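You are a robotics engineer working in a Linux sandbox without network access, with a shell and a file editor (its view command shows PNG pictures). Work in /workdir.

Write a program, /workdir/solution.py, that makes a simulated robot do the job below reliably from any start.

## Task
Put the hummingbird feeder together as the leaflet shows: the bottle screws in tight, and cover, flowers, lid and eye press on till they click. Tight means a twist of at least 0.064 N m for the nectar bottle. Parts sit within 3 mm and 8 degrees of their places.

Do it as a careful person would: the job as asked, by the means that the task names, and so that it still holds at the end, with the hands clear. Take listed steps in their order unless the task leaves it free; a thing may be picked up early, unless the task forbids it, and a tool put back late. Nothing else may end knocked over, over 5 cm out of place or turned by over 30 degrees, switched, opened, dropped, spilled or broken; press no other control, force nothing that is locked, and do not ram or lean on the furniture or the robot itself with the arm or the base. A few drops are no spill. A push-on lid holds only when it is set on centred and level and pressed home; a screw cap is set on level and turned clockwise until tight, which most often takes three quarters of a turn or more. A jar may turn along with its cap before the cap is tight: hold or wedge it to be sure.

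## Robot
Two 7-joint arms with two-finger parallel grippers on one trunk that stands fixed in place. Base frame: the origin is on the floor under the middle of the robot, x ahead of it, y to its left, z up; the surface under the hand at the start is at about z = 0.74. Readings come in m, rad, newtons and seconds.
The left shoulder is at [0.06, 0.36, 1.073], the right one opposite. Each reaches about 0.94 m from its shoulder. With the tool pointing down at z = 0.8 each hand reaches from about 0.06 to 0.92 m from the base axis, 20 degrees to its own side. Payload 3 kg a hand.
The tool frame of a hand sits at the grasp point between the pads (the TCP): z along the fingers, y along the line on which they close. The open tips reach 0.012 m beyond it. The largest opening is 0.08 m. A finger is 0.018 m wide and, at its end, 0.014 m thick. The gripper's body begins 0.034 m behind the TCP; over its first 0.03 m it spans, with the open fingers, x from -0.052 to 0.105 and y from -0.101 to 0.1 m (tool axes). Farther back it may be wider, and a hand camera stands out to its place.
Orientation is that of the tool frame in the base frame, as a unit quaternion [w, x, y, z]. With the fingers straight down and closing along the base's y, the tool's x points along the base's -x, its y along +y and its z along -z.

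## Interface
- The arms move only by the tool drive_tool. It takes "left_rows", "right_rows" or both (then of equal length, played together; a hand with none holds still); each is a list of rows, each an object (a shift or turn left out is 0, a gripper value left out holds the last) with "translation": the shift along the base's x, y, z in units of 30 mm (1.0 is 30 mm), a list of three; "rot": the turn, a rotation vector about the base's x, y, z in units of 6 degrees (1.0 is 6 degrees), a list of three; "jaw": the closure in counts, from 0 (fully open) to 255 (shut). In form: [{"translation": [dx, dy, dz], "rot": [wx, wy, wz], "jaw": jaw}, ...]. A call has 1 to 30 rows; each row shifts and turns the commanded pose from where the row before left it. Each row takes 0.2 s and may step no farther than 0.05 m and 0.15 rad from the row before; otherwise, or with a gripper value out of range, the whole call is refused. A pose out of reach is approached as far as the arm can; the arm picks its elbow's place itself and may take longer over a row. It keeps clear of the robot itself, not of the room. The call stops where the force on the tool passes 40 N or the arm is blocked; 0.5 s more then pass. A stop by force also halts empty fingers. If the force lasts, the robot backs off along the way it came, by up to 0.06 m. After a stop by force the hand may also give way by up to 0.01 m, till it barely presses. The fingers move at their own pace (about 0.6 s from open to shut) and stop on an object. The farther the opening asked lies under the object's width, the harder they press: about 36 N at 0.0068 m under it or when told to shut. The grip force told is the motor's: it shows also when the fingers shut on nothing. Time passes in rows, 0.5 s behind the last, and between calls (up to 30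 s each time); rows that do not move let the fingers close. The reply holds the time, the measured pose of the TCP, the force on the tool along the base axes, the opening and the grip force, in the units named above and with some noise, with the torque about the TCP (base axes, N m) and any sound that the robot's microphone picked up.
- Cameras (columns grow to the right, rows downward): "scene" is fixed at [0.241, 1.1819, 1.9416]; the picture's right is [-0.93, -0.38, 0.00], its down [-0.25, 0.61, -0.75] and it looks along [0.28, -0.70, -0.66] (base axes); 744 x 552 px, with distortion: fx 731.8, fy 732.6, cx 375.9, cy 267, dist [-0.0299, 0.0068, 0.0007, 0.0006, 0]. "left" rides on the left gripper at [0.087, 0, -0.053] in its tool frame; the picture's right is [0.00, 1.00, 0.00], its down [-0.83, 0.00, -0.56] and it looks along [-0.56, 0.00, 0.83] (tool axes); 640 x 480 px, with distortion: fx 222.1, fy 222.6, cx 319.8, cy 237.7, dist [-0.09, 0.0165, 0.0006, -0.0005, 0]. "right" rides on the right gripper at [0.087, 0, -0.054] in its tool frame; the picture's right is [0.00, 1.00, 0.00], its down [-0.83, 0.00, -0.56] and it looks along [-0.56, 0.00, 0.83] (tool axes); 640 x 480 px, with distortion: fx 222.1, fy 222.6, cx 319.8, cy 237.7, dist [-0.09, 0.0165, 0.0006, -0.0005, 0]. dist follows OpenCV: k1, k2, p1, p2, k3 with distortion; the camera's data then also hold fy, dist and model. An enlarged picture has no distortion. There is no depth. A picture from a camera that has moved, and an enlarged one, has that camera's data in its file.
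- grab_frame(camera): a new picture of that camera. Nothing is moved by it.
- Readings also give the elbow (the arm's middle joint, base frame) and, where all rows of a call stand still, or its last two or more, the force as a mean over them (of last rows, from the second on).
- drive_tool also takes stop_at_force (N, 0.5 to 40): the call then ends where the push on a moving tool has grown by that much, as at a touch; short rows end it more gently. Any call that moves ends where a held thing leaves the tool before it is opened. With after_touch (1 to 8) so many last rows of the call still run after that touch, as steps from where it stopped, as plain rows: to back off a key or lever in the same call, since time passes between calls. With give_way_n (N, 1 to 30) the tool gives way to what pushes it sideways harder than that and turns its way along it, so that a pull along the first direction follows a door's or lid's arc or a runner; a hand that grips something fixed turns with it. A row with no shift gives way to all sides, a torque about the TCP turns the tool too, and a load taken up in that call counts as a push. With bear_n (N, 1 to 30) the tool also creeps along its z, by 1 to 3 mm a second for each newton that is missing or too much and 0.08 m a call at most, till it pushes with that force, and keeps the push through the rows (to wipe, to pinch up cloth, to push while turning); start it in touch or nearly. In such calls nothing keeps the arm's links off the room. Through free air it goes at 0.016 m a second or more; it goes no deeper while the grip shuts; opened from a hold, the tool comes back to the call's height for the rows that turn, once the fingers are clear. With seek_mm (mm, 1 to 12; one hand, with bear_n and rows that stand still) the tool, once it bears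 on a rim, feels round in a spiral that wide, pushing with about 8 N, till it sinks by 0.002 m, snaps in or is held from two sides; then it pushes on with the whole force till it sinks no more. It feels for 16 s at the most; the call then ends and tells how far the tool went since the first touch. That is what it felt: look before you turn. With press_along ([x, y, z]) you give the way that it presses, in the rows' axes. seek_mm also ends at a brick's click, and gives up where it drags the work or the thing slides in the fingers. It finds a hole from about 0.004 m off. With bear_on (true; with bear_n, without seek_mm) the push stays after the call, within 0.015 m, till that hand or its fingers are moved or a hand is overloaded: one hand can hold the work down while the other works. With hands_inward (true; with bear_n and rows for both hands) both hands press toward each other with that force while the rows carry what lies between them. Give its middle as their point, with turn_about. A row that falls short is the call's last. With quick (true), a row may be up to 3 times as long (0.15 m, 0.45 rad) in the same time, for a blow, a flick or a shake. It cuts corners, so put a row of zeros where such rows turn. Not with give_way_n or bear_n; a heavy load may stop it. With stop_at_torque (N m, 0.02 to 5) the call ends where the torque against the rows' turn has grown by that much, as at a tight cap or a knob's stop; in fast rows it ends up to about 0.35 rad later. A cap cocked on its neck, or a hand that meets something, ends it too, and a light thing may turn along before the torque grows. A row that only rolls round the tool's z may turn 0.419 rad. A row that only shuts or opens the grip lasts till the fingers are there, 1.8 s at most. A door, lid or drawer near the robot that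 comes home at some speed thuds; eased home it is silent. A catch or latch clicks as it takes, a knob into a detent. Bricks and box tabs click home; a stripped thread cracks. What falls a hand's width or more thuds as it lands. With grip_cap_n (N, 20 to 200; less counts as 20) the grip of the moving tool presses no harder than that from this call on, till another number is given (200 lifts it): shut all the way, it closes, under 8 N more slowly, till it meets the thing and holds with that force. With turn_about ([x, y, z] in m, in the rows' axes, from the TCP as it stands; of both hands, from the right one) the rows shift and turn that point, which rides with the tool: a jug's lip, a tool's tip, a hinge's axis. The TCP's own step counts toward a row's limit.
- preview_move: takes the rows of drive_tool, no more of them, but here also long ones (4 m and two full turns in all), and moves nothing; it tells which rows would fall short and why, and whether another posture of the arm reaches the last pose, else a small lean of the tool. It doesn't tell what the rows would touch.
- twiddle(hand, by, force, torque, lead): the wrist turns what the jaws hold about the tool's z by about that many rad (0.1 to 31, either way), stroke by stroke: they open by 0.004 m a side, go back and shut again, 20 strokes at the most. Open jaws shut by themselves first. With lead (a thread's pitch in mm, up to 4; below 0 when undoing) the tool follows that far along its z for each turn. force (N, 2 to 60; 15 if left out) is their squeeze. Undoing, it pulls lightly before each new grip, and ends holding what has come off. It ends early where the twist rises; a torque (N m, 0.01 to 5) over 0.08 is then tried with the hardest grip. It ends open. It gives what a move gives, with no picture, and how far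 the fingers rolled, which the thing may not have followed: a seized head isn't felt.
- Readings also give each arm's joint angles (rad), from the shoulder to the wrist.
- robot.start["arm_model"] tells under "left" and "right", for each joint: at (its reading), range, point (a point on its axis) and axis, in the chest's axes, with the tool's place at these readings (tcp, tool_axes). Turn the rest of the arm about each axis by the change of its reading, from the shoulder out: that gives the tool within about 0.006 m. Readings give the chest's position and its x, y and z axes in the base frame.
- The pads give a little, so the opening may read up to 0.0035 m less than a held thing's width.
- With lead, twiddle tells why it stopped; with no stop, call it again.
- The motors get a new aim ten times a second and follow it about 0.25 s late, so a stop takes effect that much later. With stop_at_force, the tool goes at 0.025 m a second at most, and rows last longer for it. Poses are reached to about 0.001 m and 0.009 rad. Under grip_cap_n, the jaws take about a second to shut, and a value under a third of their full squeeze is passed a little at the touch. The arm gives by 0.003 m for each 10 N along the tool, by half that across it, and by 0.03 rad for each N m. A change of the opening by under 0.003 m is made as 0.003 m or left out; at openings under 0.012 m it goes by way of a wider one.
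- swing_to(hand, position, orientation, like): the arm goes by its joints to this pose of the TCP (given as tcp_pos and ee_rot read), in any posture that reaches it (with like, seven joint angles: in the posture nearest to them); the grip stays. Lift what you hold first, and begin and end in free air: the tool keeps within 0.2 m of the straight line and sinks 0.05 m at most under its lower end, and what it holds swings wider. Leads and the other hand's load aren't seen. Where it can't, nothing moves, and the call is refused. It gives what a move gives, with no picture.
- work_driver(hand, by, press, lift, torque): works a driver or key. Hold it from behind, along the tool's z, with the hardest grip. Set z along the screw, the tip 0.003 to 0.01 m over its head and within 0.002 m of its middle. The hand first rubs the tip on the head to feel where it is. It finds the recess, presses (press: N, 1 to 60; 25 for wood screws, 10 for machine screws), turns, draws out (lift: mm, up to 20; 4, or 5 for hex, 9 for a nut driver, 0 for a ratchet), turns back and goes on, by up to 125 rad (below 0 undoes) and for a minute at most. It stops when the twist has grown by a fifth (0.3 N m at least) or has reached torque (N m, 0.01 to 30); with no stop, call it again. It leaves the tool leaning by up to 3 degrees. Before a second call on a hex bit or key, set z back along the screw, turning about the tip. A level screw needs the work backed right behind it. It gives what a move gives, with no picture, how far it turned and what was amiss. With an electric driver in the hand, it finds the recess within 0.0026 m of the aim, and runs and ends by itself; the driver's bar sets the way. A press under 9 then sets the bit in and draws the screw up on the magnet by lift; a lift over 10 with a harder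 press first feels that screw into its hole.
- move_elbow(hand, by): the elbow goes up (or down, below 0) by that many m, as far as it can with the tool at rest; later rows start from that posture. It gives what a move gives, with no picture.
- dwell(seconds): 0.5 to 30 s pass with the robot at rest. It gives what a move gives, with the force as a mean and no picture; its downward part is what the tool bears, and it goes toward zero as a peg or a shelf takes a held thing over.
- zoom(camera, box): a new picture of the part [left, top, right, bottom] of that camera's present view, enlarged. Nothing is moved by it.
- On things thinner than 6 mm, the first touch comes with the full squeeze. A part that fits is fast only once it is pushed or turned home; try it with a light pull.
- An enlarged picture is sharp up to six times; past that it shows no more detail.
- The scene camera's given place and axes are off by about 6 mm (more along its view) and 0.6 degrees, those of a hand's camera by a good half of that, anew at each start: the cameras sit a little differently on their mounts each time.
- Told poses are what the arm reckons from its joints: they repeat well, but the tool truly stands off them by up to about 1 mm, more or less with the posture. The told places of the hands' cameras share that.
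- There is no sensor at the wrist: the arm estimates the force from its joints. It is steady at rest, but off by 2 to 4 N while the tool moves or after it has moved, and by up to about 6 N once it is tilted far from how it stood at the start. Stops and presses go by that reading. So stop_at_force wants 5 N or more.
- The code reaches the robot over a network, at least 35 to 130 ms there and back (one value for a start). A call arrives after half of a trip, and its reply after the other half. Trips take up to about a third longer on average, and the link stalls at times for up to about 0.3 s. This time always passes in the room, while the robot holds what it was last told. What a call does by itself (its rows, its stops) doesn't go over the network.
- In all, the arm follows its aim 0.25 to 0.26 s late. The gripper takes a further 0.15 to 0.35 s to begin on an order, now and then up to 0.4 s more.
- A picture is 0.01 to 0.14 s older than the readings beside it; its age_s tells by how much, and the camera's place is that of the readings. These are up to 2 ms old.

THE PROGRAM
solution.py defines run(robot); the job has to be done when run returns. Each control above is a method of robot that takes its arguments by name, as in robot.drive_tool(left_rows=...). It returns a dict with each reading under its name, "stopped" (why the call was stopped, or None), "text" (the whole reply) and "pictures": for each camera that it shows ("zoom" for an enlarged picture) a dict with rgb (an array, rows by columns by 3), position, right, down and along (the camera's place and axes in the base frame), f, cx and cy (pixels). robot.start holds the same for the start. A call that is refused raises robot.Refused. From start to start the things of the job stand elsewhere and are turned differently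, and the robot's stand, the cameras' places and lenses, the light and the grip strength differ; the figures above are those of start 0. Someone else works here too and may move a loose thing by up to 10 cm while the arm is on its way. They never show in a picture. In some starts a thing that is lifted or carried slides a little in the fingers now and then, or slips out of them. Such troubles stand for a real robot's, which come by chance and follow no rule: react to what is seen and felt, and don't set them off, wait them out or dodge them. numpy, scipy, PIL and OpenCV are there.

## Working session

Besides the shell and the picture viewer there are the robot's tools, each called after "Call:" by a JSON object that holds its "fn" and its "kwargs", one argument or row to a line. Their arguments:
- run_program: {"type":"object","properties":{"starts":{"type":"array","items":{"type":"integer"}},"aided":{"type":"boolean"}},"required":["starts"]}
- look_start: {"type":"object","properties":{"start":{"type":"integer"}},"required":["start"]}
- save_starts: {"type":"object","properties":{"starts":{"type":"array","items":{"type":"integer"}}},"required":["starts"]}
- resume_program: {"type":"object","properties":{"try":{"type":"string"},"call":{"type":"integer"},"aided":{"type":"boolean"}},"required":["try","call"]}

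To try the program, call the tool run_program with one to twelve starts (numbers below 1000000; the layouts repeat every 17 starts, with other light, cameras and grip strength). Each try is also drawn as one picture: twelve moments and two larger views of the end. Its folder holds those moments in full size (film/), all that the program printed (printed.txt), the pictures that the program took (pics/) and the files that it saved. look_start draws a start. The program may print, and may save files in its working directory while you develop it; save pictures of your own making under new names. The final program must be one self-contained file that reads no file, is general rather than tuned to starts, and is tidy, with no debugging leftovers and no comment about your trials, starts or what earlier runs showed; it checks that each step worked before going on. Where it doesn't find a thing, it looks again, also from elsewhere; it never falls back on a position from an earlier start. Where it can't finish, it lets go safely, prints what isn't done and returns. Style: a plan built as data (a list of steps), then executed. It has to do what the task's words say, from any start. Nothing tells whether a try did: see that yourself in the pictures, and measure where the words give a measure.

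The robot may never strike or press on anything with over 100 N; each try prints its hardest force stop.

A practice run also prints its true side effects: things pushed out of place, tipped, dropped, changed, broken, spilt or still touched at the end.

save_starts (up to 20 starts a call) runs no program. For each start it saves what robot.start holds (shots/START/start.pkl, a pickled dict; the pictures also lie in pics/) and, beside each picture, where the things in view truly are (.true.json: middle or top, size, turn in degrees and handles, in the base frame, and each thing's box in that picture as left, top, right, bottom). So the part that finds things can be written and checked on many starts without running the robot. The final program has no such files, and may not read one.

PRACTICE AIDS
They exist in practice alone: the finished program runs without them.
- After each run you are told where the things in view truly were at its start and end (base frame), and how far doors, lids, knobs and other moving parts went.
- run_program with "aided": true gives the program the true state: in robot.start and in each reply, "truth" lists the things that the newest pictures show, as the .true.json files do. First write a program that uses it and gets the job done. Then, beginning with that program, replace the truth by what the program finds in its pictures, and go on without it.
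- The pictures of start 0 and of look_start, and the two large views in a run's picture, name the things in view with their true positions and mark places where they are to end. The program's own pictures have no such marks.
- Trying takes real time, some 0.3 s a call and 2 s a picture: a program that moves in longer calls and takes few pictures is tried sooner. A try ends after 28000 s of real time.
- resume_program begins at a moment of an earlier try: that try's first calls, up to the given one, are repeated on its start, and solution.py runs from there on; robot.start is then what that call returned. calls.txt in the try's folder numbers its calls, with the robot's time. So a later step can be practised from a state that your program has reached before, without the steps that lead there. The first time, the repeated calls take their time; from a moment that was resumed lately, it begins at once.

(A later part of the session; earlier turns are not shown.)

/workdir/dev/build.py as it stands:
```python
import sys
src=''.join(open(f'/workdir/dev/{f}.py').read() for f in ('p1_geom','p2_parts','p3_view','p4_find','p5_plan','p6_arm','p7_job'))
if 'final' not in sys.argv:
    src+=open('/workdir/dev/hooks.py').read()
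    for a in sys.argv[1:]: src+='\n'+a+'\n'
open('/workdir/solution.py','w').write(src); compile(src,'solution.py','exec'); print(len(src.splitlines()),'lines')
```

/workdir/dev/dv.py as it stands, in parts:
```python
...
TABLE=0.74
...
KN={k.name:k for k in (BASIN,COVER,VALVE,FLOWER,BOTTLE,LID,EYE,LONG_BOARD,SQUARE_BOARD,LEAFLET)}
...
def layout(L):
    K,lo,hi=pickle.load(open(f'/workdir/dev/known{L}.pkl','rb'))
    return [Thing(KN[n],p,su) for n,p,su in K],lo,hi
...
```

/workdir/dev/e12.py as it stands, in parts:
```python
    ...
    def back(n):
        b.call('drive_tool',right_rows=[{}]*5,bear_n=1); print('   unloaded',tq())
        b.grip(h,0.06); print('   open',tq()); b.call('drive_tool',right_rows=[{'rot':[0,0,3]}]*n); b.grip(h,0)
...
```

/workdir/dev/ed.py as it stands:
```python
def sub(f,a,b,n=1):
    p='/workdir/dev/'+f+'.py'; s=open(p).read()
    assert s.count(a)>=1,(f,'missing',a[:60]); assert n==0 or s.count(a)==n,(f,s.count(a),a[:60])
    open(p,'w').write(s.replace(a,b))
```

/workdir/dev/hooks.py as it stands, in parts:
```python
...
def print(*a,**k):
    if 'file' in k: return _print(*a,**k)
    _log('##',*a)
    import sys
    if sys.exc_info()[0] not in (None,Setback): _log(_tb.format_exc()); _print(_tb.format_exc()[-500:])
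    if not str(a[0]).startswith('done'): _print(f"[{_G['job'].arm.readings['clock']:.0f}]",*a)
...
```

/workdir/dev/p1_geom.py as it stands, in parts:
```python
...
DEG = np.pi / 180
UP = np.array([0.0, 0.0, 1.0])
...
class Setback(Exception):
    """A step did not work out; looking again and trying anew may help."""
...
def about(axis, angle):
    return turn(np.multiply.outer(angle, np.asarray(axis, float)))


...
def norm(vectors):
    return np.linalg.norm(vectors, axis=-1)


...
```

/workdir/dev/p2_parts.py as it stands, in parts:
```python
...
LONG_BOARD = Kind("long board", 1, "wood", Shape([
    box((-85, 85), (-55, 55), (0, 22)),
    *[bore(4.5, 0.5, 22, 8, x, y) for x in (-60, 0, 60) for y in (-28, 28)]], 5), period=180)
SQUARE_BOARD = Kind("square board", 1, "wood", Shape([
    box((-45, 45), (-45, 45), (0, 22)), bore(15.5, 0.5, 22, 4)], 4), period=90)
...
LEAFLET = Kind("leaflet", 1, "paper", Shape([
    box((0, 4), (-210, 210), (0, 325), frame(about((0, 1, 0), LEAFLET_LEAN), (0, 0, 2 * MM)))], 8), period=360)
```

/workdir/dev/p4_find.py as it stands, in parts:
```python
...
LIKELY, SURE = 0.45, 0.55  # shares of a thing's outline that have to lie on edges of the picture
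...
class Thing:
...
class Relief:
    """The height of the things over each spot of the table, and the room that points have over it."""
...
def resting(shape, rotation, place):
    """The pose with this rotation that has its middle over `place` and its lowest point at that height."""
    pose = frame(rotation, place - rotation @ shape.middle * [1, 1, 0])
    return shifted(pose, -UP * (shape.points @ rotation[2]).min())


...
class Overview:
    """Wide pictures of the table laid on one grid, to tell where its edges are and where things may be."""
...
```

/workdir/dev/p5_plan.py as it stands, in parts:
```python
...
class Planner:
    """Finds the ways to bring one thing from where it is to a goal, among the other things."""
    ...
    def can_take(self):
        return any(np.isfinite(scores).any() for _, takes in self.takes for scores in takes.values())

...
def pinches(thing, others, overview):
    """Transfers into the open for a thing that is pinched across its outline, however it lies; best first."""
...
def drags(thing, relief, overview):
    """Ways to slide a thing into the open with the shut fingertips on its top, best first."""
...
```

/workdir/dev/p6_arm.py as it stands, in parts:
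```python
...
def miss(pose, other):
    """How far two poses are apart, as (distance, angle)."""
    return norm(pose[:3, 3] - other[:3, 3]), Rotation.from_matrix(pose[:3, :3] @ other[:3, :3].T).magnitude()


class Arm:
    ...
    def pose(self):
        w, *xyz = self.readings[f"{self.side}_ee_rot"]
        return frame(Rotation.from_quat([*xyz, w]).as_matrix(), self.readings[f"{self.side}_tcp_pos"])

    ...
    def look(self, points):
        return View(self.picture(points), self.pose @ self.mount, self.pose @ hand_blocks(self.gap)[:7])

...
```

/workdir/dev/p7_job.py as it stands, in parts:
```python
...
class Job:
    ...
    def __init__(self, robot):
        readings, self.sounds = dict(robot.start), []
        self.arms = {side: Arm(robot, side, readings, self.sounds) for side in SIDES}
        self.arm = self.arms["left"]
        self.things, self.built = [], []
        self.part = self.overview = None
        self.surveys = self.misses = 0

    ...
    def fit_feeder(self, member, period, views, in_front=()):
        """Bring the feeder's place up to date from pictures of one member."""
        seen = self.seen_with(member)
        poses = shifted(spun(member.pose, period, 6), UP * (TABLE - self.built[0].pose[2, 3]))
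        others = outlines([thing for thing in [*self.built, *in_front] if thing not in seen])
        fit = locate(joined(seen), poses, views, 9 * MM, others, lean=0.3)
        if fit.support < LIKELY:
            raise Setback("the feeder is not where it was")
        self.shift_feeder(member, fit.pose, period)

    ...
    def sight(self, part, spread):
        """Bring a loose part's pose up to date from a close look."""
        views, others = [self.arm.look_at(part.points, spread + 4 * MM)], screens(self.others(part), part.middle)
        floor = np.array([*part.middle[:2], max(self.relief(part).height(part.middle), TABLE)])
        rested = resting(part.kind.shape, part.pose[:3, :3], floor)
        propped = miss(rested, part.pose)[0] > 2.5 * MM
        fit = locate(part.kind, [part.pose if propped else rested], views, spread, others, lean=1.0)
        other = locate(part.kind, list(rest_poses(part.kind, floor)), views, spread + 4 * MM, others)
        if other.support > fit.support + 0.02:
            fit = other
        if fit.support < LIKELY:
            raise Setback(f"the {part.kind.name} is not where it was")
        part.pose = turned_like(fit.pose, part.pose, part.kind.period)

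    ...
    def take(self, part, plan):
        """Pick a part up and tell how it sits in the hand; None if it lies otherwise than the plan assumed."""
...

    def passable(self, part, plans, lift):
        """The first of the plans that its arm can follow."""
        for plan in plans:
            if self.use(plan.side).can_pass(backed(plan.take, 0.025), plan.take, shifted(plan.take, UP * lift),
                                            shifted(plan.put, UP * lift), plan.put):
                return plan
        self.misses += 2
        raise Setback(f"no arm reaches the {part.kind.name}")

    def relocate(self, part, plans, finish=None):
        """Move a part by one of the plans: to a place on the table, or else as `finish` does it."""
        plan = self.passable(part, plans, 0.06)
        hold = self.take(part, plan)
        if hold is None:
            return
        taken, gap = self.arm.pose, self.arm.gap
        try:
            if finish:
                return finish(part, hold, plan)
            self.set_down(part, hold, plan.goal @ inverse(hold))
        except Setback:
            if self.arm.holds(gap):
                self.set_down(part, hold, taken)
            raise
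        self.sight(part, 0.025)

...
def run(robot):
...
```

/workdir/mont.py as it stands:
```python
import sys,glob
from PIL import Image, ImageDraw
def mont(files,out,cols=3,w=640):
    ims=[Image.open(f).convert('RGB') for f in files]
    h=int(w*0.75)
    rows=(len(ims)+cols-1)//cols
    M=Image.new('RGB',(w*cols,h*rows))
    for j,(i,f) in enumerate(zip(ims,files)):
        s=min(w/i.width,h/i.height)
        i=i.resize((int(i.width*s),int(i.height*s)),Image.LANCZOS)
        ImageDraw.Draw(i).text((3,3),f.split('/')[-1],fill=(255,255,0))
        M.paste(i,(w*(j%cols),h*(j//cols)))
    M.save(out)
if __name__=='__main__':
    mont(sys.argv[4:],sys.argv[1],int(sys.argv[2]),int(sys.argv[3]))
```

View /tmp/a.png

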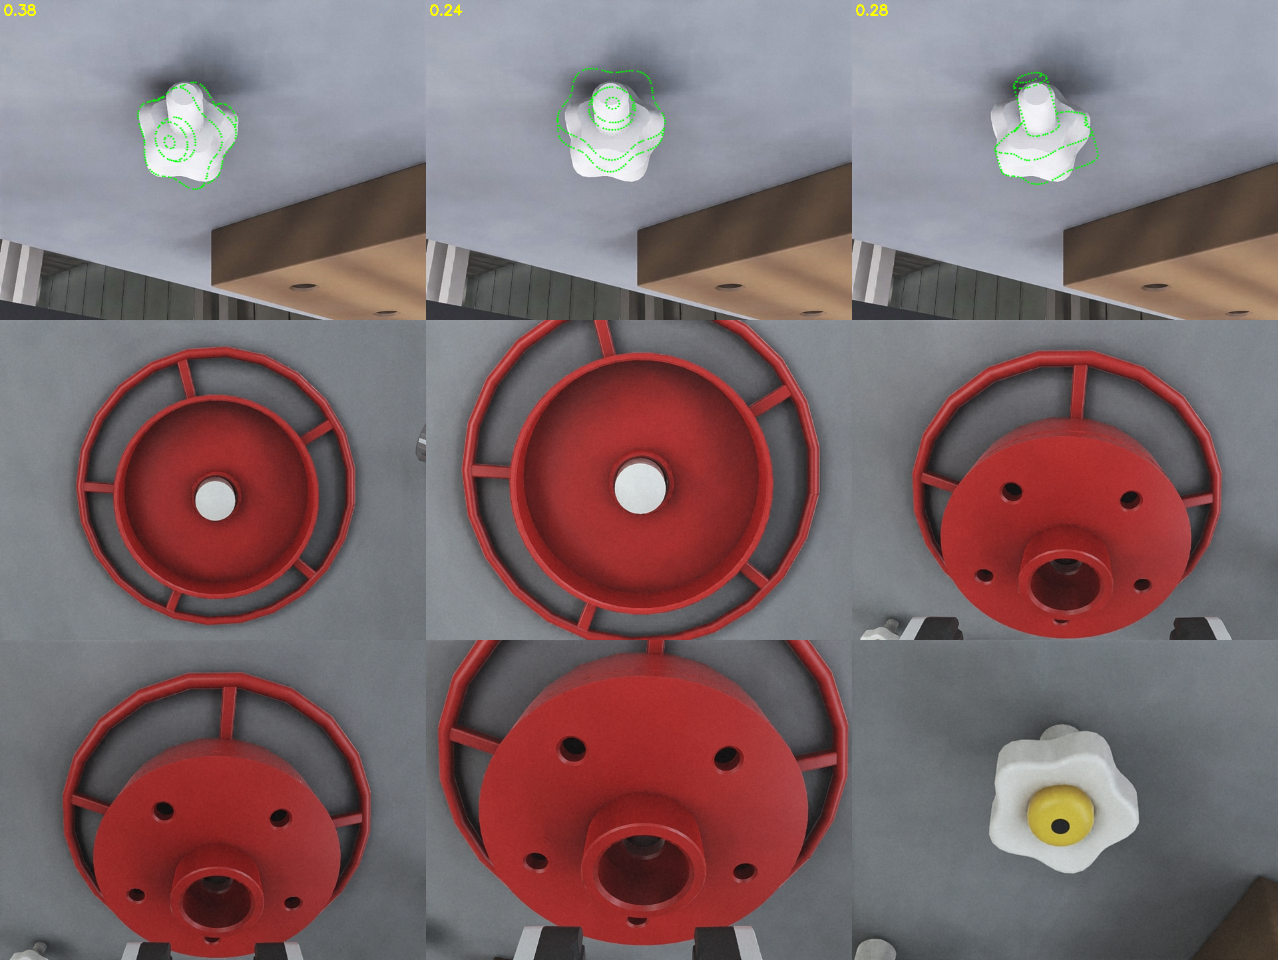

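```bash
cd /workdir/runs; python - <<'E'
import glob,os,subprocess
out=[]
for s in (114,115,116):
    N=sorted(int(os.path.basename(f)[:3]) for f in glob.glob(f'050_start{s}/pics/*_zoom.png'))
    S=set(N); trip=[n for n in N if n+1 in S and n+2 in S and n-1 not in S]
    starts=[n for i,n in enumerate(trip) if i and n-trip[i-1]>12 and i+2<len(trip) and trip[i+2]-n<16]
    print(s,starts)
    for n in starts:
        b=[m for m in N if m<n][-(1 if n<500 or s!=114 else 5):]; out+=[f'050_start{s}/pics/{m:03d}_zoom.png' for m in b]
print(out)
subprocess.run(['python','/workdir/mont.py','/tmp/a.png','4','320',*out])
E
```

```text
114 [175, 635]
115 [282]
116 [316]
['050_start114/pics/167_zoom.png', '050_start114/pics/597_zoom.png', '050_start114/pics/604_zoom.png', '050_start114/pics/605_zoom.png', '050_start114/pics/613_zoom.png', '050_start114/pics/614_zoom.png', '050_start115/pics/272_zoom.png', '050_start116/pics/308_zoom.png']
```

View /tmp/a.png

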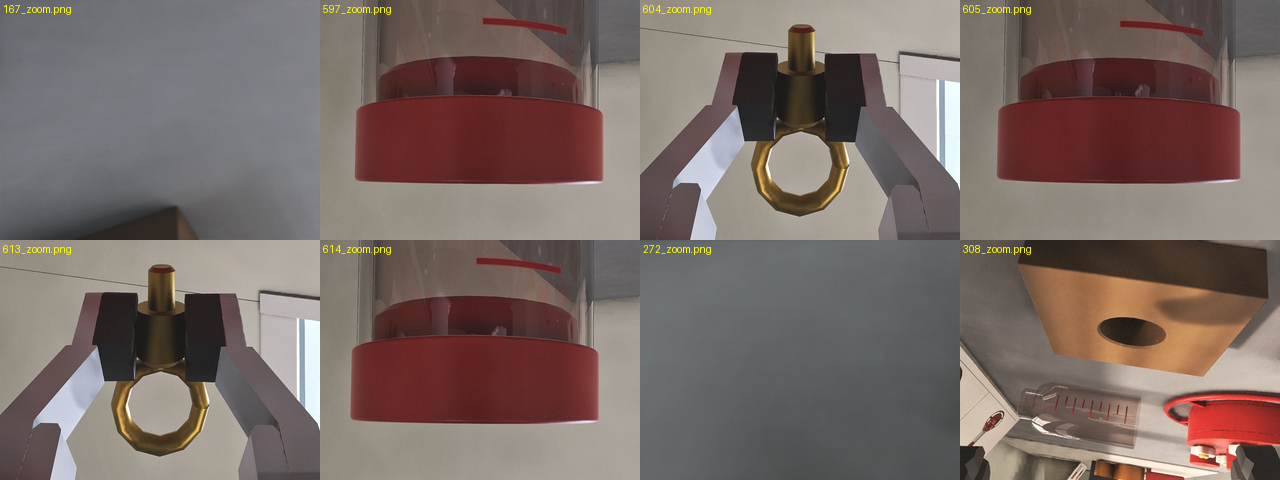

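```bash
cd /workdir/dev; cat > /tmp/e.py <<'E'
from ed import sub
sub('p7_job','''        self.things, self.built = [], []
''','''        self.things, self.built, self.failed_grasps = [], [], []
''')
sub('p7_job','''        """Bring a loose part's pose up to date from a close look."""
''','''        """Bring a loose part's pose up to date from a close look.

        A fainter outline will do where the part was found once more after a grasp there had failed.
        """
''')
sub('p7_job','''        if fit.support < LIKELY:
            raise Setback(f"the {part.kind.name} is not where it was")
''','''        failures = sum(norm(grasp[:3, 3] - part.middle) < part.kind.shape.radius for grasp in self.failed_grasps)
        if fit.support < LIKELY - 0.07 * min(failures, 2):
            raise Setback(f"the {part.kind.name} is not where it was")
''')
sub('p7_job','''    def passable(self, part, plans, lift):
        """The first of the plans that its arm can follow."""
        for plan in plans:
''','''    def untried_first(self, plans):
        """The plans in their order, but last those with a grasp like one that has failed."""
        tried = []
        for plan in plans:
            if any(np.less(miss(plan.take, grasp), (0.015, 12 * DEG)).all() for grasp in self.failed_grasps):
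                tried.append(plan)
            else:
                yield plan
        yield from tried

    def passable(self, part, plans, lift):
        """The first of the plans that its arm can follow."""
        for plan in self.untried_first(plans):
''')
sub('p7_job','''        plan = self.passable(part, plans, 0.06)
        hold = self.take(part, plan)
        if hold is None:
            return
        taken, gap = self.arm.pose, self.arm.gap
''','''        plan = self.passable(part, plans, 0.06)
        try:
            hold = self.take(part, plan)
            if hold is not None:
                self.deliver(part, hold, plan, finish)
        except Setback:
            self.failed_grasps.append(plan.take)
            raise

    def deliver(self, part, hold, plan, finish):
        """Bring a part that was just taken to its goal; if that fails, put it back."""
        taken, gap = self.arm.pose, self.arm.gap
''')
E
PYTHONPATH=. python /tmp/e.py; awk 'length>120' p*.py; python build.py; python - <<'E'
exec(open('/workdir/dev/dv.py').read())
for k in KN.values(): print(k.name,round(k.shape.radius,4))
E
cat ../runs/050_start116/pics/308_zoom.json | tr -d ' \n'
```

```text
2318 lines
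basin 0.0875
cover 0.0607
float valve 0.0157
flower 0.0154
bottle 0.0633
lid 0.029
hanging eye 0.0274
long board 0.1016
square board 0.0643
leaflet 0.3138
{"position":[0.8212,-0.3625,0.8326],"right":[-0.9874,-0.0205,-0.1566],"down":[-0.1508,0.4175,0.896],"along":[0.047,0.9084,-0.4153],"f":673.1,"cx":307.9,"cy":187.0,"age_s":0.022}
```

Call:
{"fn": "run_program", "kwargs": {
  "starts": [117,114,116,244,291,79]
}}

```text
start 117: the program ran to its end; ended at 820 s after 537 calls; force stops 0; side effects: none; picture: runs/051_start117/film.png
truly, at the start (base frame, m): feeder basin middle [0.634, 0.12, 0.754], turned 178.0 degrees; float valve middle [0.677, 0.405, 0.751], turned 37.0 degrees; feeder cover middle [0.766, 0.294, 0.757], turned 88.0 degrees; feeder flower middle [0.611, -0.029, 0.752], turned 47.0 degrees; feeder flower middle [0.689, -0.281, 0.752], turned -99.0 degrees; feeder flower middle [0.562, -0.176, 0.752], turned 152.0 degrees; feeder flower middle [0.856, 0.049, 0.752], turned -164.0 degrees; feeder flower middle [0.576, -0.271, 0.752], turned 172.0 degrees; nectar bottle middle [0.825, -0.257, 0.766], turned -18.0 degrees; bottle lid middle [0.826, 0.13, 0.751], turned -39.0 degrees; hanging eye middle [0.733, -0.034, 0.747], turned -144.0 degrees; parts board middle [0.67, -0.155, 0.751], turned -90.0 degrees; parts board middle [0.82, -0.125, 0.751], turned -90.0 degrees
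truly, at the end (base frame, m): feeder basin middle [0.644, 0.116, 0.754], turned 131.0 degrees; float valve middle [0.645, 0.115, 0.755], turned -24.0 degrees; feeder cover middle [0.644, 0.116, 0.777], turned -13.0 degrees; feeder flower middle [0.666, 0.153, 0.775], turned 5.0 degrees; feeder flower middle [0.648, 0.073, 0.775], turned -67.0 degrees; feeder flower middle [0.605, 0.099, 0.775], turned 150.0 degrees; feeder flower middle [0.616, 0.148, 0.775], turned -67.0 degrees; feeder flower middle [0.686, 0.106, 0.775], turned -67.0 degrees; nectar bottle middle [0.644, 0.116, 0.836], turned 97.0 degrees; bottle lid middle [0.644, 0.116, 0.898], turned 65.0 degrees; hanging eye middle [0.644, 0.116, 0.925], turned -159.0 degrees
[410] setback: the bottle is not where it was
[662] setback: the fingers met something on their way to the lid
MB 395 real 1685 cpu 488 sim 820.0

start 114: the program ran to its end; ended at 796 s after 527 calls; force stops 0; side effects: none; picture: runs/051_start114/film.png
truly, at the start (base frame, m): feeder basin middle [0.838, 0.201, 0.754], turned 58.0 degrees; float valve middle [0.828, 0.405, 0.751], turned 21.0 degrees; feeder cover middle [0.632, 0.239, 0.757], turned 173.0 degrees; feeder flower middle [0.605, -0.041, 0.752], turned 27.0 degrees; feeder flower middle [0.685, 0.096, 0.752], turned -146.0 degrees; feeder flower middle [0.714, -0.194, 0.752], turned -167.0 degrees; feeder flower middle [0.614, 0.046, 0.752], turned -163.0 degrees; feeder flower middle [0.651, -0.18, 0.752], turned 146.0 degrees; nectar bottle middle [0.908, -0.184, 0.766], turned -13.0 degrees; bottle lid middle [0.692, 0.449, 0.751], turned -73.0 degrees; hanging eye middle [0.802, 0.057, 0.747], turned -163.0 degrees; parts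 board middle [0.72, -0.055, 0.751], turned -90.0 degrees
truly, at the end (base frame, m): feeder basin middle [0.656, -0.306, 0.754], turned 2.0 degrees; float valve middle [0.655, -0.305, 0.755], turned -6.0 degrees; feeder cover middle [0.656, -0.306, 0.777], turned 1.0 degrees; feeder flower middle [0.668, -0.264, 0.775], turned 19.0 degrees; feeder flower middle [0.622, -0.332, 0.775], turned 92.0 degrees; feeder flower middle [0.67, -0.346, 0.775], turned 92.0 degrees; feeder flower middle [0.621, -0.281, 0.775], turned 90.0 degrees; feeder flower middle [0.699, -0.305, 0.775], turned 92.0 degrees; nectar bottle middle [0.656, -0.306, 0.836], turned -133.0 degrees; bottle lid middle [0.656, -0.306, 0.898], turned 172.0 degrees; hanging eye middle [0.656, -0.306, 0.925], turned 3.0 degrees
MB 388 real 1310 cpu 236 sim 795.6

start 116: the program ran to its end; ended at 740 s after 528 calls; force stops 0; side effects: none; picture: runs/051_start116/film.png
truly, at the start (base frame, m): feeder basin middle [0.687, -0.024, 0.754], turned 8.0 degrees; float valve middle [0.771, 0.19, 0.751], turned 117.0 degrees; feeder cover middle [0.788, 0.311, 0.757], turned 114.0 degrees; feeder flower middle [0.565, -0.408, 0.752], turned -100.0 degrees; feeder flower middle [0.707, -0.393, 0.752], turned 14.0 degrees; feeder flower middle [0.593, 0.112, 0.752], turned -8.0 degrees; feeder flower middle [0.587, -0.205, 0.752], turned 32.0 degrees; feeder flower middle [0.55, -0.128, 0.752], turned -119.0 degrees; nectar bottle middle [0.86, -0.034, 0.766], turned -1.0 degrees; bottle lid middle [0.653, 0.288, 0.751], turned 57.0 degrees; hanging eye middle [0.773, -0.35, 0.747], turned 150.0 degrees; parts board middle [0.67, -0.255, 0.751], turned -90.0 degrees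; parts board middle [0.82, -0.225, 0.751], turned -90.0 degrees
truly, at the end (base frame, m): feeder basin middle [0.691, -0.023, 0.754], turned -33.0 degrees; float valve middle [0.691, -0.022, 0.755], turned 60.0 degrees; feeder cover middle [0.691, -0.023, 0.777], turned 39.0 degrees; feeder flower middle [0.727, -0.046, 0.775], turned -159.0 degrees; feeder flower middle [0.68, -0.064, 0.775], turned -15.0 degrees; feeder flower middle [0.724, 0.004, 0.775], turned -85.0 degrees; feeder flower middle [0.648, -0.025, 0.775], turned 57.0 degrees; feeder flower middle [0.676, 0.017, 0.775], turned -158.0 degrees; nectar bottle middle [0.691, -0.023, 0.836], turned -105.0 degrees; bottle lid middle [0.691, -0.023, 0.898], turned 42.0 degrees; hanging eye middle [0.691, -0.023, 0.925], turned -126.0 degrees; parts board middle [0.67, -0.255, 0.751], turned -90.0 degrees
[384] setback: the bottle is not where it was
MB 386 real 1666 cpu 529 sim 739.5

start 244: the program ran to its end; ended at 719 s after 493 calls; force stops 0; side effects: none; picture: runs/051_start244/film.png
truly, at the start (base frame, m): feeder basin middle [0.825, 0.103, 0.754], turned 94.0 degrees; float valve middle [0.549, 0.096, 0.751], turned -175.0 degrees; feeder cover middle [0.844, 0.309, 0.757], turned -178.0 degrees; feeder flower middle [0.631, 0.035, 0.752], turned -147.0 degrees; feeder flower middle [0.68, -0.005, 0.752], turned -5.0 degrees; feeder flower middle [0.578, -0.13, 0.752], turned 106.0 degrees; feeder flower middle [0.591, 0.098, 0.752], turned 170.0 degrees; feeder flower middle [0.646, -0.291, 0.752], turned -21.0 degrees; nectar bottle middle [0.817, -0.27, 0.766], turned -5.0 degrees; bottle lid middle [0.716, 0.359, 0.751], turned 120.0 degrees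; hanging eye middle [0.6, -0.025, 0.747], turned 131.0 degrees; parts board middle [0.67, -0.155, 0.751], turned -90.0 degrees; parts board middle [0.82, -0.125, 0.751], turned -90.0 degrees
truly, at the end (base frame, m): feeder basin middle [0.592, 0.223, 0.754], turned -88.0 degrees; float valve middle [0.591, 0.223, 0.755], turned 138.0 degrees; feeder cover middle [0.592, 0.223, 0.777], turned -159.0 degrees; feeder flower middle [0.633, 0.211, 0.775], turned -142.0 degrees; feeder flower middle [0.616, 0.258, 0.775], turned -68.0 degrees; feeder flower middle [0.565, 0.256, 0.775], turned 147.0 degrees; feeder flower middle [0.594, 0.18, 0.775], turned 147.0 degrees; feeder flower middle [0.552, 0.207, 0.775], turned 2.0 degrees; nectar bottle middle [0.592, 0.223, 0.836], turned -124.0 degrees; bottle lid middle [0.592, 0.223, 0.898], turned 105.0 degrees; hanging eye middle [0.592, 0.222, 0.925], turned 11.0 degrees
[604] setback: the hanging eye slipped out of the fingers
MB 369 real 1341 cpu 293 sim 718.7

start 291: the program ran to its end; ended at 785 s after 480 calls; force stops 0; side effects: none; picture: runs/051_start291/film.png
truly, at the start (base frame, m): feeder basin middle [0.74, -0.01, 0.754], turned -90.0 degrees; float valve middle [0.618, 0.049, 0.751], turned -102.0 degrees; feeder cover middle [0.83, 0.191, 0.757], turned -83.0 degrees; feeder flower middle [0.704, 0.158, 0.752], turned 93.0 degrees; feeder flower middle [0.552, -0.259, 0.752], turned -56.0 degrees; feeder flower middle [0.569, -0.356, 0.752], turned -100.0 degrees; feeder flower middle [0.898, -0.065, 0.752], turned -48.0 degrees; feeder flower middle [0.916, -0.207, 0.752], turned -75.0 degrees; nectar bottle middle [0.553, -0.164, 0.766], turned -101.0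 degrees; bottle lid middle [0.674, 0.354, 0.751], turned 24.0 degrees; hanging eye middle [0.583, -0.019, 0.747], turned 47.0 degrees; parts board middle [0.67, -0.255, 0.751], turned -90.0 degrees
truly, at the end (base frame, m): feeder basin middle [0.589, 0.168, 0.754], turned -75.0 degrees; float valve middle [0.589, 0.168, 0.755], turned -82.0 degrees; feeder cover middle [0.589, 0.168, 0.777], turned -3.0 degrees; feeder flower middle [0.604, 0.209, 0.775], turned 16.0 degrees; feeder flower middle [0.556, 0.195, 0.775], turned 159.0 degrees; feeder flower middle [0.553, 0.145, 0.775], turned -56.0 degrees; feeder flower middle [0.601, 0.127, 0.775], turned 16.0 degrees; feeder flower middle [0.946, -0.149, 0.75], turned 72.0 degrees; nectar bottle middle [0.553, -0.164, 0.766], turned -101.0 degrees; bottle lid middle [0.674, 0.354, 0.751], turned 24.0 degrees; hanging eye middle [0.583, -0.019, 0.747], turned 47.0 degrees; parts board middle [0.67, -0.255, 0.751], turned -90.0 degrees; parts board middle [0.82, -0.225, 0.751], turned -90.0 degrees
[323] setback: the flower slipped out of the fingers
[468] setback: the fingers have no room at the flower
[524] setback: the fingers have no room at the flower
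[568] setback: the fingers have no room at the flower
[639] setback: the fingers have no room at the flower
[708] setback: the fingers have no room at the flower
[751] setback: the fingers have no room at the flower
[751] NOT done: press flower 5 into the cover
[751] NOT done: screw the bottle in tight
[751] NOT done: press the lid onto the bottle
[751] NOT done: press the eye into the lid
MB 373 real 1372 cpu 400 sim 784.9

start 79: the program ran to its end; ended at 845 s after 562 calls; force stops 0; side effects: none; picture: runs/051_start79/film.png
truly, at the start (base frame, m): feeder basin middle [0.772, 0.008, 0.754], turned 24.0 degrees; float valve middle [0.575, -0.156, 0.751], turned 57.0 degrees; feeder cover middle [0.79, 0.222, 0.757], turned 13.0 degrees; feeder flower middle [0.55, -0.246, 0.752], turned 153.0 degrees; feeder flower middle [0.571, 0.047, 0.752], turned -51.0 degrees; feeder flower middle [0.762, -0.282, 0.752], turned -152.0 degrees; feeder flower middle [0.669, -0.422, 0.752], turned 52.0 degrees; feeder flower middle [0.877, -0.331, 0.752], turned -94.0 degrees; nectar bottle middle [0.911, -0.215, 0.766], turned -96.0 degrees; bottle lid middle [0.586, 0.198, 0.751], turned -125.0 degrees; hanging eye middle [0.812, -0.362, 0.747], turned 106.0 degrees; parts board middle [0.677, -0.244, 0.751], turned -101.0 degrees; parts board middle [0.82, -0.225, 0.751], turned -90.0 degrees
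truly, at the end (base frame, m): feeder basin middle [0.671, -0.032, 0.754], turned -53.0 degrees; float valve middle [0.671, -0.032, 0.755], turned 15.0 degrees; feeder cover middle [0.671, -0.032, 0.777], turned -48.0 degrees; feeder flower middle [0.667, 0.01, 0.775], turned -174.0 degrees; feeder flower middle [0.711, -0.015, 0.775], turned -103.0 degrees; feeder flower middle [0.7, -0.065, 0.775], turned -175.0 degrees; feeder flower middle [0.629, -0.023, 0.775], turned 42.0 degrees; feeder flower middle [0.649, -0.07, 0.775], turned -29.0 degrees; nectar bottle middle [0.671, -0.032, 0.836], turned -175.0 degrees; bottle lid middle [0.671, -0.032, 0.898], turned -167.0 degrees; hanging eye middle [0.671, -0.032, 0.925], turned -155.0 degrees; parts board middle [0.677, -0.244, 0.751], turned -101.0 degrees; parts board middle [0.82, -0.225, 0.751], turned -90.0 degrees
MB 385 real 1342 cpu 223 sim 844.6
```

```bash
cd /workdir; awk '{t=substr($0,2,6)+0} t>295 && t<530' runs/051_start291/log.txt | cut -c1-330; grep "found" runs/051_start291/log.txt | head -1 | cut -c1-900; sed -n 1,87p dev/p5_plan.py; sed -n 264,318p dev/p5_plan.py
```

```text
[ 300.2]    feel short=1.3 (0.5 -0.5 1.1) F (0.4 2.3 2.6)
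[ 302.5]    ! drive_tool right  heard snap p (0.5543 0.1453 0.7993) F (-1.6 -0.1 16.4) gap 0.0
[ 303.3]    push 6N/1@0.4 12N/1@99.9 16N/2@99.3 2N/1@99.5 clicked True
[ 304.0]    #37 locate cover n=13 sup=0.63 d=(-0.2 -0.7 0.7) at=(0.5891 0.1684 0.7772) tilt=0.3 yaw=69
[ 304.0]    #38 locate flower n=9 sup=0.86 d=(-0.3 -0.3 -0.3) at=(0.5529 0.1444 0.7754) tilt=0.2 yaw=-146
[ 304.0] ## done: press flower 3 into the cover
[ 304.0] take flower at (0.916 -0.207 0.752) tilt 0 right score 6.4 tilts (36 36) w=0.023 goal (0.601 0.127 0.764) 0
[ 312.6]    #39 locate flower n=1 sup=0.86 d=(0.8 0.6 -0.1) at=(0.9166 -0.2067 0.7519) tilt=0.9 yaw=51
[ 312.6]    #40 locate flower n=58 sup=0.86 d=(12.7 0.6 -10.8) at=(0.9166 -0.2067 0.7520) tilt=0.1 yaw=51
[ 317.7]    feel short=0.6 (-0.4 0.2 0.4) F (0.2 1.0 -0.2)
[ 318.9]    hold (-15.1 -0.0 24.6) gap 0.0224
[ 322.9]    ! drive_tool right the held thing left the tool; the commanded p heard None p (0.8562 -0.1454 0.8260) F (1.1 0.5 -1.0) gap 0.0
[ 322.9] ## setback: the flower slipped out of the fingers
[ 326.7] survey
[ 377.3]   found [('basin', '(0.590 0.169)', 0, 0.64), ('flower', '(0.605 0.209)', 0, 0.88), ('flower', '(0.557 0.196)', 0, 0.84), ('flower', '(0.554 0.145)', 0, 0.77), ('flower', '(0.945 -0.150)', 50, 0.71), ('flower', '(0.897 -0.066)', 0, 0.68)]
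[ 377.3]   truth []
[ 410.9] take flower at (0.897 -0.066 0.752) tilt 0 right score 5.3 tilts (36 36) w=0.023 goal (0.602 0.127 0.769) 0
[ 416.0]    #41 locate flower n=1 sup=0.88 d=(0.5 -0.1 0.3) at=(0.8980 -0.0661 0.7524) tilt=0.1 yaw=6
[ 416.0]    #42 locate flower n=58 sup=0.88 d=(12.6 -0.1 -10.5) at=(0.8980 -0.0661 0.7524) tilt=0.1 yaw=6
[ 423.6]    feel short=1.0 (0.2 -0.0 1.0) F (0.8 0.5 -0.2)
[ 425.7]    hold (-7.8 0.0 23.2) gap 0.0224
[ 443.4]    #43 held sup=0.81 d=(0.1 -0.0 0.3) rot=(0.0 0.7 0.4)
[ 443.4]    #44 locate cover n=13 sup=0.78 d=(-1.0 0.2 0.5) at=(0.5893 0.1689 0.7771) tilt=0.0 yaw=69
[ 446.6]    feel short=0.3 (-0.0 -0.1 0.3) F (0.5 0.0 1.3)
[ 450.3]    feel short=0.9 (0.1 -0.6 0.6) F (0.1 -0.1 1.9)
[ 462.2]    #45 locate cover n=13 sup=0.65 d=(0.0 -1.2 0.3) at=(0.5892 0.1677 0.7769) tilt=0.1 yaw=69
[ 467.7]    ! drive_tool right  heard snap p (0.6002 0.1262 0.7993) F (0.1 -0.2 2.7) gap 0.0
[ 467.7]    feel short=0.4 (-0.4 -0.1 -0.0) F (0.1 -0.2 2.7)
[ 467.7]    push  clicked True
[ 468.4]    #46 locate cover n=13 sup=0.69 d=(0.3 -0.1 0.3) at=(0.5895 0.1677 0.7768) tilt=0.1 yaw=70
[ 468.4]    #47 locate flower n=9 sup=0.85 d=(-0.7 -0.5 -0.1) at=(0.6005 0.1259 0.7752) tilt=0.3 yaw=-74
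[ 468.4] ## done: press flower 4 into the cover
[ 468.4] ## setback: the fingers have no room at the flower
[ 475.4] survey
[ 524.3]   found [('basin', '(0.591 0.168)', 0, 0.64), ('flower', '(0.606 0.208)', 0, 0.88), ('flower', '(0.557 0.195)', 0, 0.84), ('flower', '(0.555 0.145)', 0, 0.77), ('flower', '(0.602 0.127)', 0, 0.68), ('flower', '(0.946 -0.150)', 51, 0.86)]
[ 524.3]   truth []
[ 524.3] ## setback: the fingers have no room at the flower
[ 524.3] survey
[  31.1]   found [('leafle', '(0.976 -0.021)', 0, 0.64), ('basin', '(0.741 -0.011)', 0, 0.64), ('cover', '(0.832 0.190)', 0, 0.69), ('long b', '(0.670 -0.255)', 0, 0.64), ('square', '(0.820 -0.225)', 0, 0.78), ('lid', '(0.675 0.354)', 0, 0.79), ('hangin', '(0.584 -0.020)', 99, 0.63), ('bottle', '(0.553 -0.164)', 90, 0.6), ('flower', '(0.706 0.157)', 0, 0.88), ('flower', '(0.916 -0.207)', 0, 0.87), ('flower', '(0.552 -0.259)', 0, 0.84), ('float ', '(0.620 0.049)', 0, 0.84), ('flower', '(0.569 -0.356)', 0, 0.77), ('flower', '(0.898 -0.066)', 0, 0.66)]


# ---------------------------------------------------------------- reach and room

SHOULDER = np.array([0.06, 0.36, 1.073])
UPPER_ARM, FOREARM = 0.3266, 0.3928
WORKING_RANGE = 0.742  # how far from its shoulder, seen from above, a hand can work pointing straight down
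SPINS = np.arange(40) * 9 * DEG
PLAY = 5 * MM  # by so much the fingers open at least beyond a thing's width


def surface(blocks, spacing):
    """Points on the faces of blocks."""
    faces = []
    for block in blocks:
        cube = grid(*[np.linspace(0, 1, int(size / spacing) + 2) for size in norm(block[:3, :3].T)])
        faces.append(apply(block, cube[((cube == 0) | (cube == 1)).any(1)]))
    return np.concatenate(faces)


def finger_points(gap):
    return thinned(surface(hand_blocks(gap)[:6], 4 * MM), 3 * MM)


HAND_BODY = np.concatenate([thinned(surface(hand_blocks(0)[6:], 12 * MM), 10 * MM),
                            ball(0.046) - 0.135 * UP, ball(0.055) - 0.207 * UP])


class Posture:
    """How one arm stands, elbow up, with its tool at each of the given poses."""

    def __init__(self, sign, shoulder, poses):
        along, hub = poses[..., :3, 2], poses[..., :3, 3] - 0.207 * poses[..., :3, 2]
        forearm = hub - shoulder
        for _ in range(2):
            outward = unit(forearm - dot(forearm, along)[..., None] * along)
            self.wrist = hub - 0.088 * outward
            line = self.wrist - shoulder
            span = norm(line)
            droop = np.arccos(np.clip((span ** 2 + FOREARM ** 2 - UPPER_ARM ** 2) / (2 * span * FOREARM), -1, 1))
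            slope = np.arcsin(line[..., 2] / span) - droop - 12 * DEG
            forearm = level(heading(line)) * np.cos(slope)[..., None] + np.sin(slope)[..., None] * UP
        side = poses[..., :3, 0]
        twist = np.arctan2(dot(np.cross(side, -outward), along), dot(side, -outward))
        twist = wrap(twist + sign * 45 * DEG)
        self.spare = UPPER_ARM + FOREARM - span
        self.bend = angle_between(forearm, along) * np.sign(dot(outward, level(heading(line)) + UP))
        self.twist = twist
        self.lean = swing(-UP, along)
        yaw = heading(-(turn(-self.lean) @ poses[..., :3, :3])[..., 0])
        guess = heading(line) + twist - sign * 45 * DEG
        self.yaw = guess + wrap(yaw - guess)

    def comfort(self):
        """A score that falls towards the arm's limits and is minus infinity at them."""
        spare = self.spare - 0.012 * norm(self.lean)  # a leaning tool needs more of it for small corrections
        score = (np.minimum(spare / 0.04, 1) + 80 * np.minimum(spare - 0.004, 0)
                 + 0.6 * np.minimum(self.bend / (35 * DEG), 1)
                 - 0.35 * (self.twist / np.pi) ** 2 - 1.5 * np.maximum(np.abs(self.twist) - 130 * DEG, 0))
        possible = (self.spare > 0.004) & (self.bend > 10 * DEG) & (np.abs(self.twist) < 152 * DEG)
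        return np.where(possible, score, -np.inf)


def ease(poses, gap, relief):
    """A score for the room that the hand has at each pose and on its way there; minus infinity for none."""
    score = -0.5 * (angle_between(poses[:, :3, 2], -UP) / (45 * DEG)) ** 2 + 0.2 * poses[:, 2, 0]
    for points, least, plenty, weight in ((finger_points(gap), 1.5 * MM, 6 * MM, 1.2),
                                          (HAND_BODY, 4.5 * MM, 18 * MM, 0.6)):
        for batch in np.array_split(np.flatnonzero(np.isfinite(score)), len(score) // 1500 + 1):
            floor = (poses[batch, 2, :3] @ points.T).min(1) + poses[batch, 2, 3] - TABLE
            score[batch] += np.where(floor < least, -np.inf, 0.4 * np.minimum(floor / (2.5 * least), 1))
            batch = batch[floor >= least]
            placed = apply(poses[batch], points)
            room = np.minimum(relief.room(placed, plenty),
                              relief.room(placed[:, ::3] - 0.025 * poses[batch, None, :3, 2], plenty))
            score[batch] += np.where(room < least, -np.inf, weight * room / plenty)
    return score


class Grasps:
    """The ways to take a kind of thing by one of its walls: tool poses in its frame, by style and spin."""

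    def __init__(self, kind, width, low, high, off_axis):
        self.width = width * MM
        heights = np.linspace(low + 3, high - 3, int(np.clip((high - low) // 4, 2, 6)))
        pitch, height, across, along = grid(SPINS, heights, (-5.5, -3, 0, 3, 5.5), (1, 5, 7.5, 9)).T
        rotation = about((0, 1, 0), pitch) @ DOWN
def pinches(thing, others, overview):
    """Transfers into the open for a thing that is pinched across its outline, however it lies; best first."""
    relief, skin, found = Relief(others), apply(thing.pose, thing.kind.shape.skin), []
    places, spare, spans = free_places(others, overview, thing.kind.shape.radius)
    scores = np.minimum(spare / 0.06, 1) - 10 * np.maximum(spans.min(1) - 0.7, 0) - 3 * norm(places - thing.middle)
    shift = places[scores.argmax()] - [*thing.middle[:2], skin[:, 2].min()]
    tilt, across, along = grid((-40, -20, 0, 20, 40), (-6, -3, 0, 3, 6), (3, 6, 9)).T
    pads = frame(place=-MM * np.stack([across, 0 * across, along], 1))
    for spin, points in itertools.product(SPINS, (skin, skin[skin[:, 2] > thing.middle[2] - MM])):
        closing = level(spin + 90 * DEG)
        extent = points @ closing
        ends = np.array([points[side > side.max() - MM].mean(0) for side in (extent, -extent)])
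        width, skew = 2 * np.abs((skin - ends.mean(0)) @ closing).max(), angle_between(ends[0] - ends[1], closing)
        if width > 0.07 or skew > 45 * DEG:
            continue
        takes = frame(about(UP, spin) @ about((0, 1, 0), tilt * DEG) @ DOWN, ends.mean(0)) @ pads
        x, _, z = np.moveaxis(apply(inverse(takes), ends), -1, 0)
        inset, puts = np.minimum(9 * MM - np.abs(x), 12 * MM - z).min(1), shifted(takes, shift)
        room = ease(takes, width + PLAY, relief) + ease(puts, width + PLAY, relief) + inset / (4 * MM) - 3 * skew
        for side in SIDES:
            scores = room + rate(takes, inset > MM, relief, side) + rate(puts, inset > MM, relief, side)
            if np.isfinite(scores.max()):
                found.append(Transfer(scores.max(), side, width, takes[scores.argmax()], puts[scores.argmax()],
                                      shifted(thing.pose, shift), give=0.75 * width))
    return sorted(found, key=lambda transfer: -transfer.score)


def drags(thing, relief, overview):
    """Ways to slide a thing into the open with the shut fingertips on its top, best first."""
    skin = apply(thing.pose, thing.kind.shape.skin)
    central = norm((skin - thing.middle)[:, :2]) < 0.3 * thing.kind.shape.radius
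    top = np.array([*thing.middle[:2], skin[central, 2].max()])
    if thing.kind is EYE:  # pressed on its ring it cannot roll
        top = spot(thing.pose, UP * 44 * MM) + UP * 4 * MM
    starts = np.concatenate([
        frame(about(UP, SPINS) @ about((0, 1, 0), tilt * DEG) @ DOWN, top) @ frame(place=(edge * MM, 0, -12 * MM))
        for tilt, edge in ((0, 0), (0, 6), (0, -6), (20, 9), (-20, -9), (40, 9), (-40, -9))])
    skin, found = skin[::len(skin) // 400], []
    for distance, angle in itertools.product((0.035, 0.07), SPINS[::2]):
        shift = distance * level(angle)
        way = skin + np.linspace(0, shift, 8)[:, None]
        rubs = (relief.height(way) > way[..., 2]).sum(1)
        if rubs.max() > rubs[0] or rubs[-1] or overview.inset(way[-1]).min() < 0.015:
            continue
        room = np.mean([relief.room(way[-1], most) / most for most in (9 * MM, 27 * MM)])
        far = shoulder_spans(top + shift).min()
        poses = shifted(starts, np.linspace(0, shift, 3)[:, None])
        for side in SIDES:
            scores = rate(poses, np.ones(poses.shape[:2], bool), relief, side).min(0)
            fine = np.isfinite(scores)
            scores[fine] += ease(poses[:, fine].reshape(-1, 4, 4), 0, relief).reshape(3, -1).min(0)
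            if np.isfinite(scores.max()):
                found.append(Transfer(scores.max() + 2 * room - 20 * max(far - 0.72, 0), side, 0.0,
                                      *poses[::2, scores.argmax()], shifted(thing.pose, shift)))
    return sorted(found, key=lambda transfer: -transfer.score)
```

View /workdir/runs/051_start291/film.png

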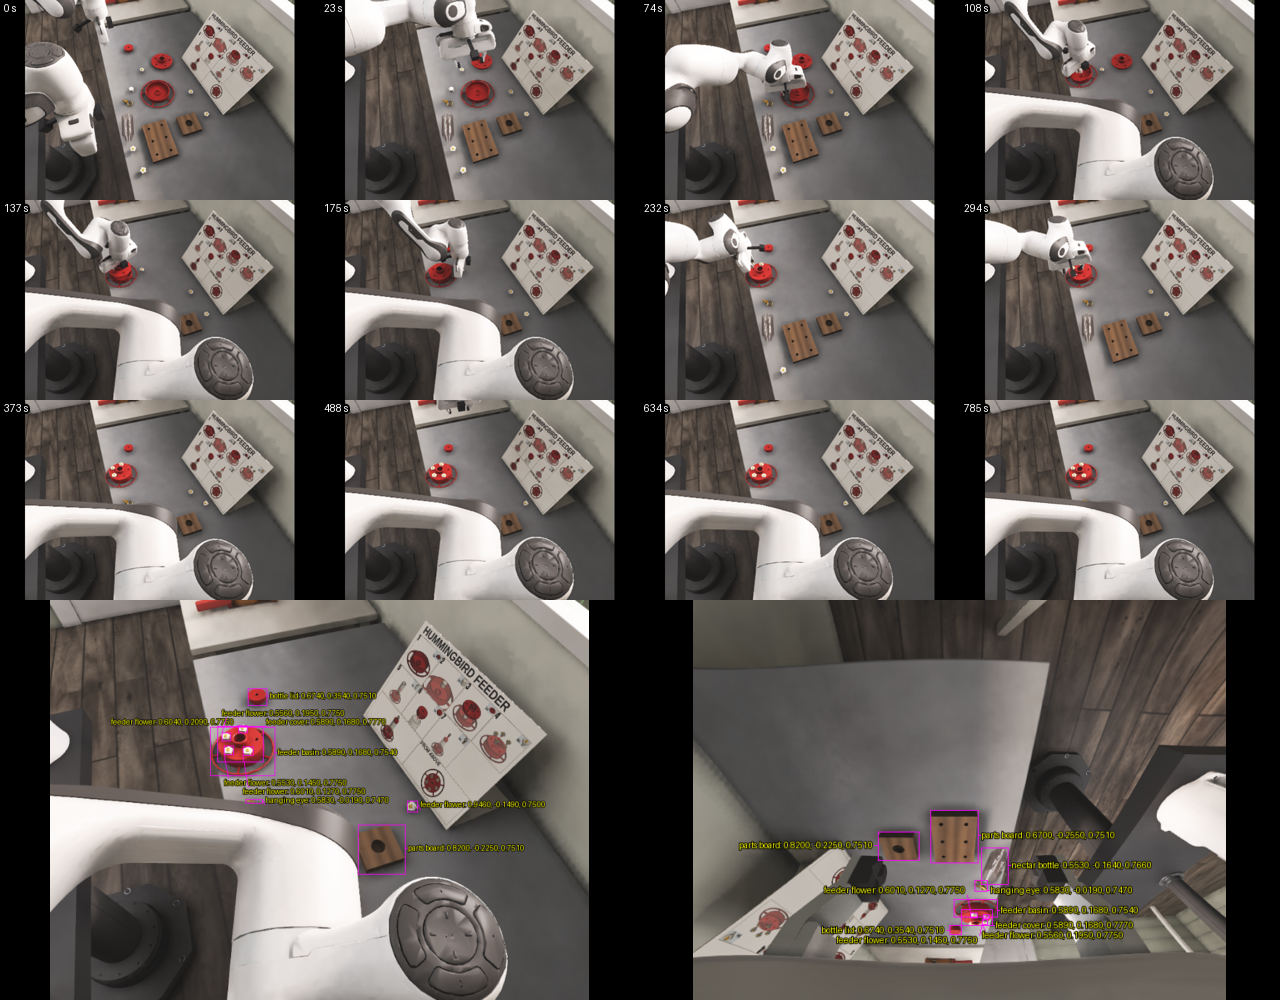

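```bash
cd /workdir/dev; cat > /tmp/h4.py <<'E'
exec(open('/workdir/dev/dv.py').read())
from multiprocessing import Pool
K,lo,hi=layout(291%17)
class O:
    low,high=lo,hi
    inset=Overview.inset
O=O()
fixed=[t for t in K if t.kind in (LEAFLET,LONG_BOARD,SQUARE_BOARD)]
print([(t.kind.name,t.pose[:3,3].round(3)) for t in fixed],lo,hi)
R=Relief(fixed)
def one(a):
    kind,x,y,tilt,spin,yaw=a; kind=KN[kind]
    th=Thing(kind,resting(kind.shape,about(UP,yaw*DEG)@about((0,1,0),tilt*DEG)@about(UP,spin*DEG),np.array([x,y,TABLE])))
    t=Planner(th,R).can_take()
    if t: return a,'T'
    p=pinches(th,fixed,O); d=drags(th,R,O)
    return a,('P' if p else '')+('D' if d else '') or '-'
if __name__=='__main__':
    cv2.setNumThreads(1)
    for x,y in eval(sys.argv[1]):
      for kind,tilt,spin in eval(sys.argv[2]):
        with Pool(2) as P: r=P.map(one,[(kind,x,y,tilt,spin,yaw) for yaw in range(0,360,45)])
        print(x,y,kind,tilt,' '.join(b.ljust(2) for a,b in r),flush=True)
E
time python /tmp/h4.py "[(.946,-.15),(.92,0),(.945,0),(.96,-.3)]" "[('flower',53,36),('flower',180,0)]"
```

```text
[('leaflet', array([ 0.976, -0.024,  0.739])), ('long board', array([ 0.67 , -0.255,  0.74 ])), ('square board', array([ 0.82 , -0.226,  0.74 ]))] [ 0.5125 -0.6375] [1.02   0.6175]
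0.946 -0.15 flower 53 -  -  -  -  -  -  -  - 
0.946 -0.15 flower 180 -  -  -  -  -  -  -  - 
0.92 0 flower 53 -  -  -  -  -  -  -  - 
0.92 0 flower 180 -  -  -  -  -  -  -  - 
0.945 0 flower 53 -  -  -  -  -  -  -  - 
0.945 0 flower 180 -  -  -  -  -  -  -  - 
0.96 -0.3 flower 53 -  -  -  -  -  -  -  - 
0.96 -0.3 flower 180 -  -  -  -  -  -  -  - 
real	0m58.785s
user	1m53.741s
sys	0m1.054s
```

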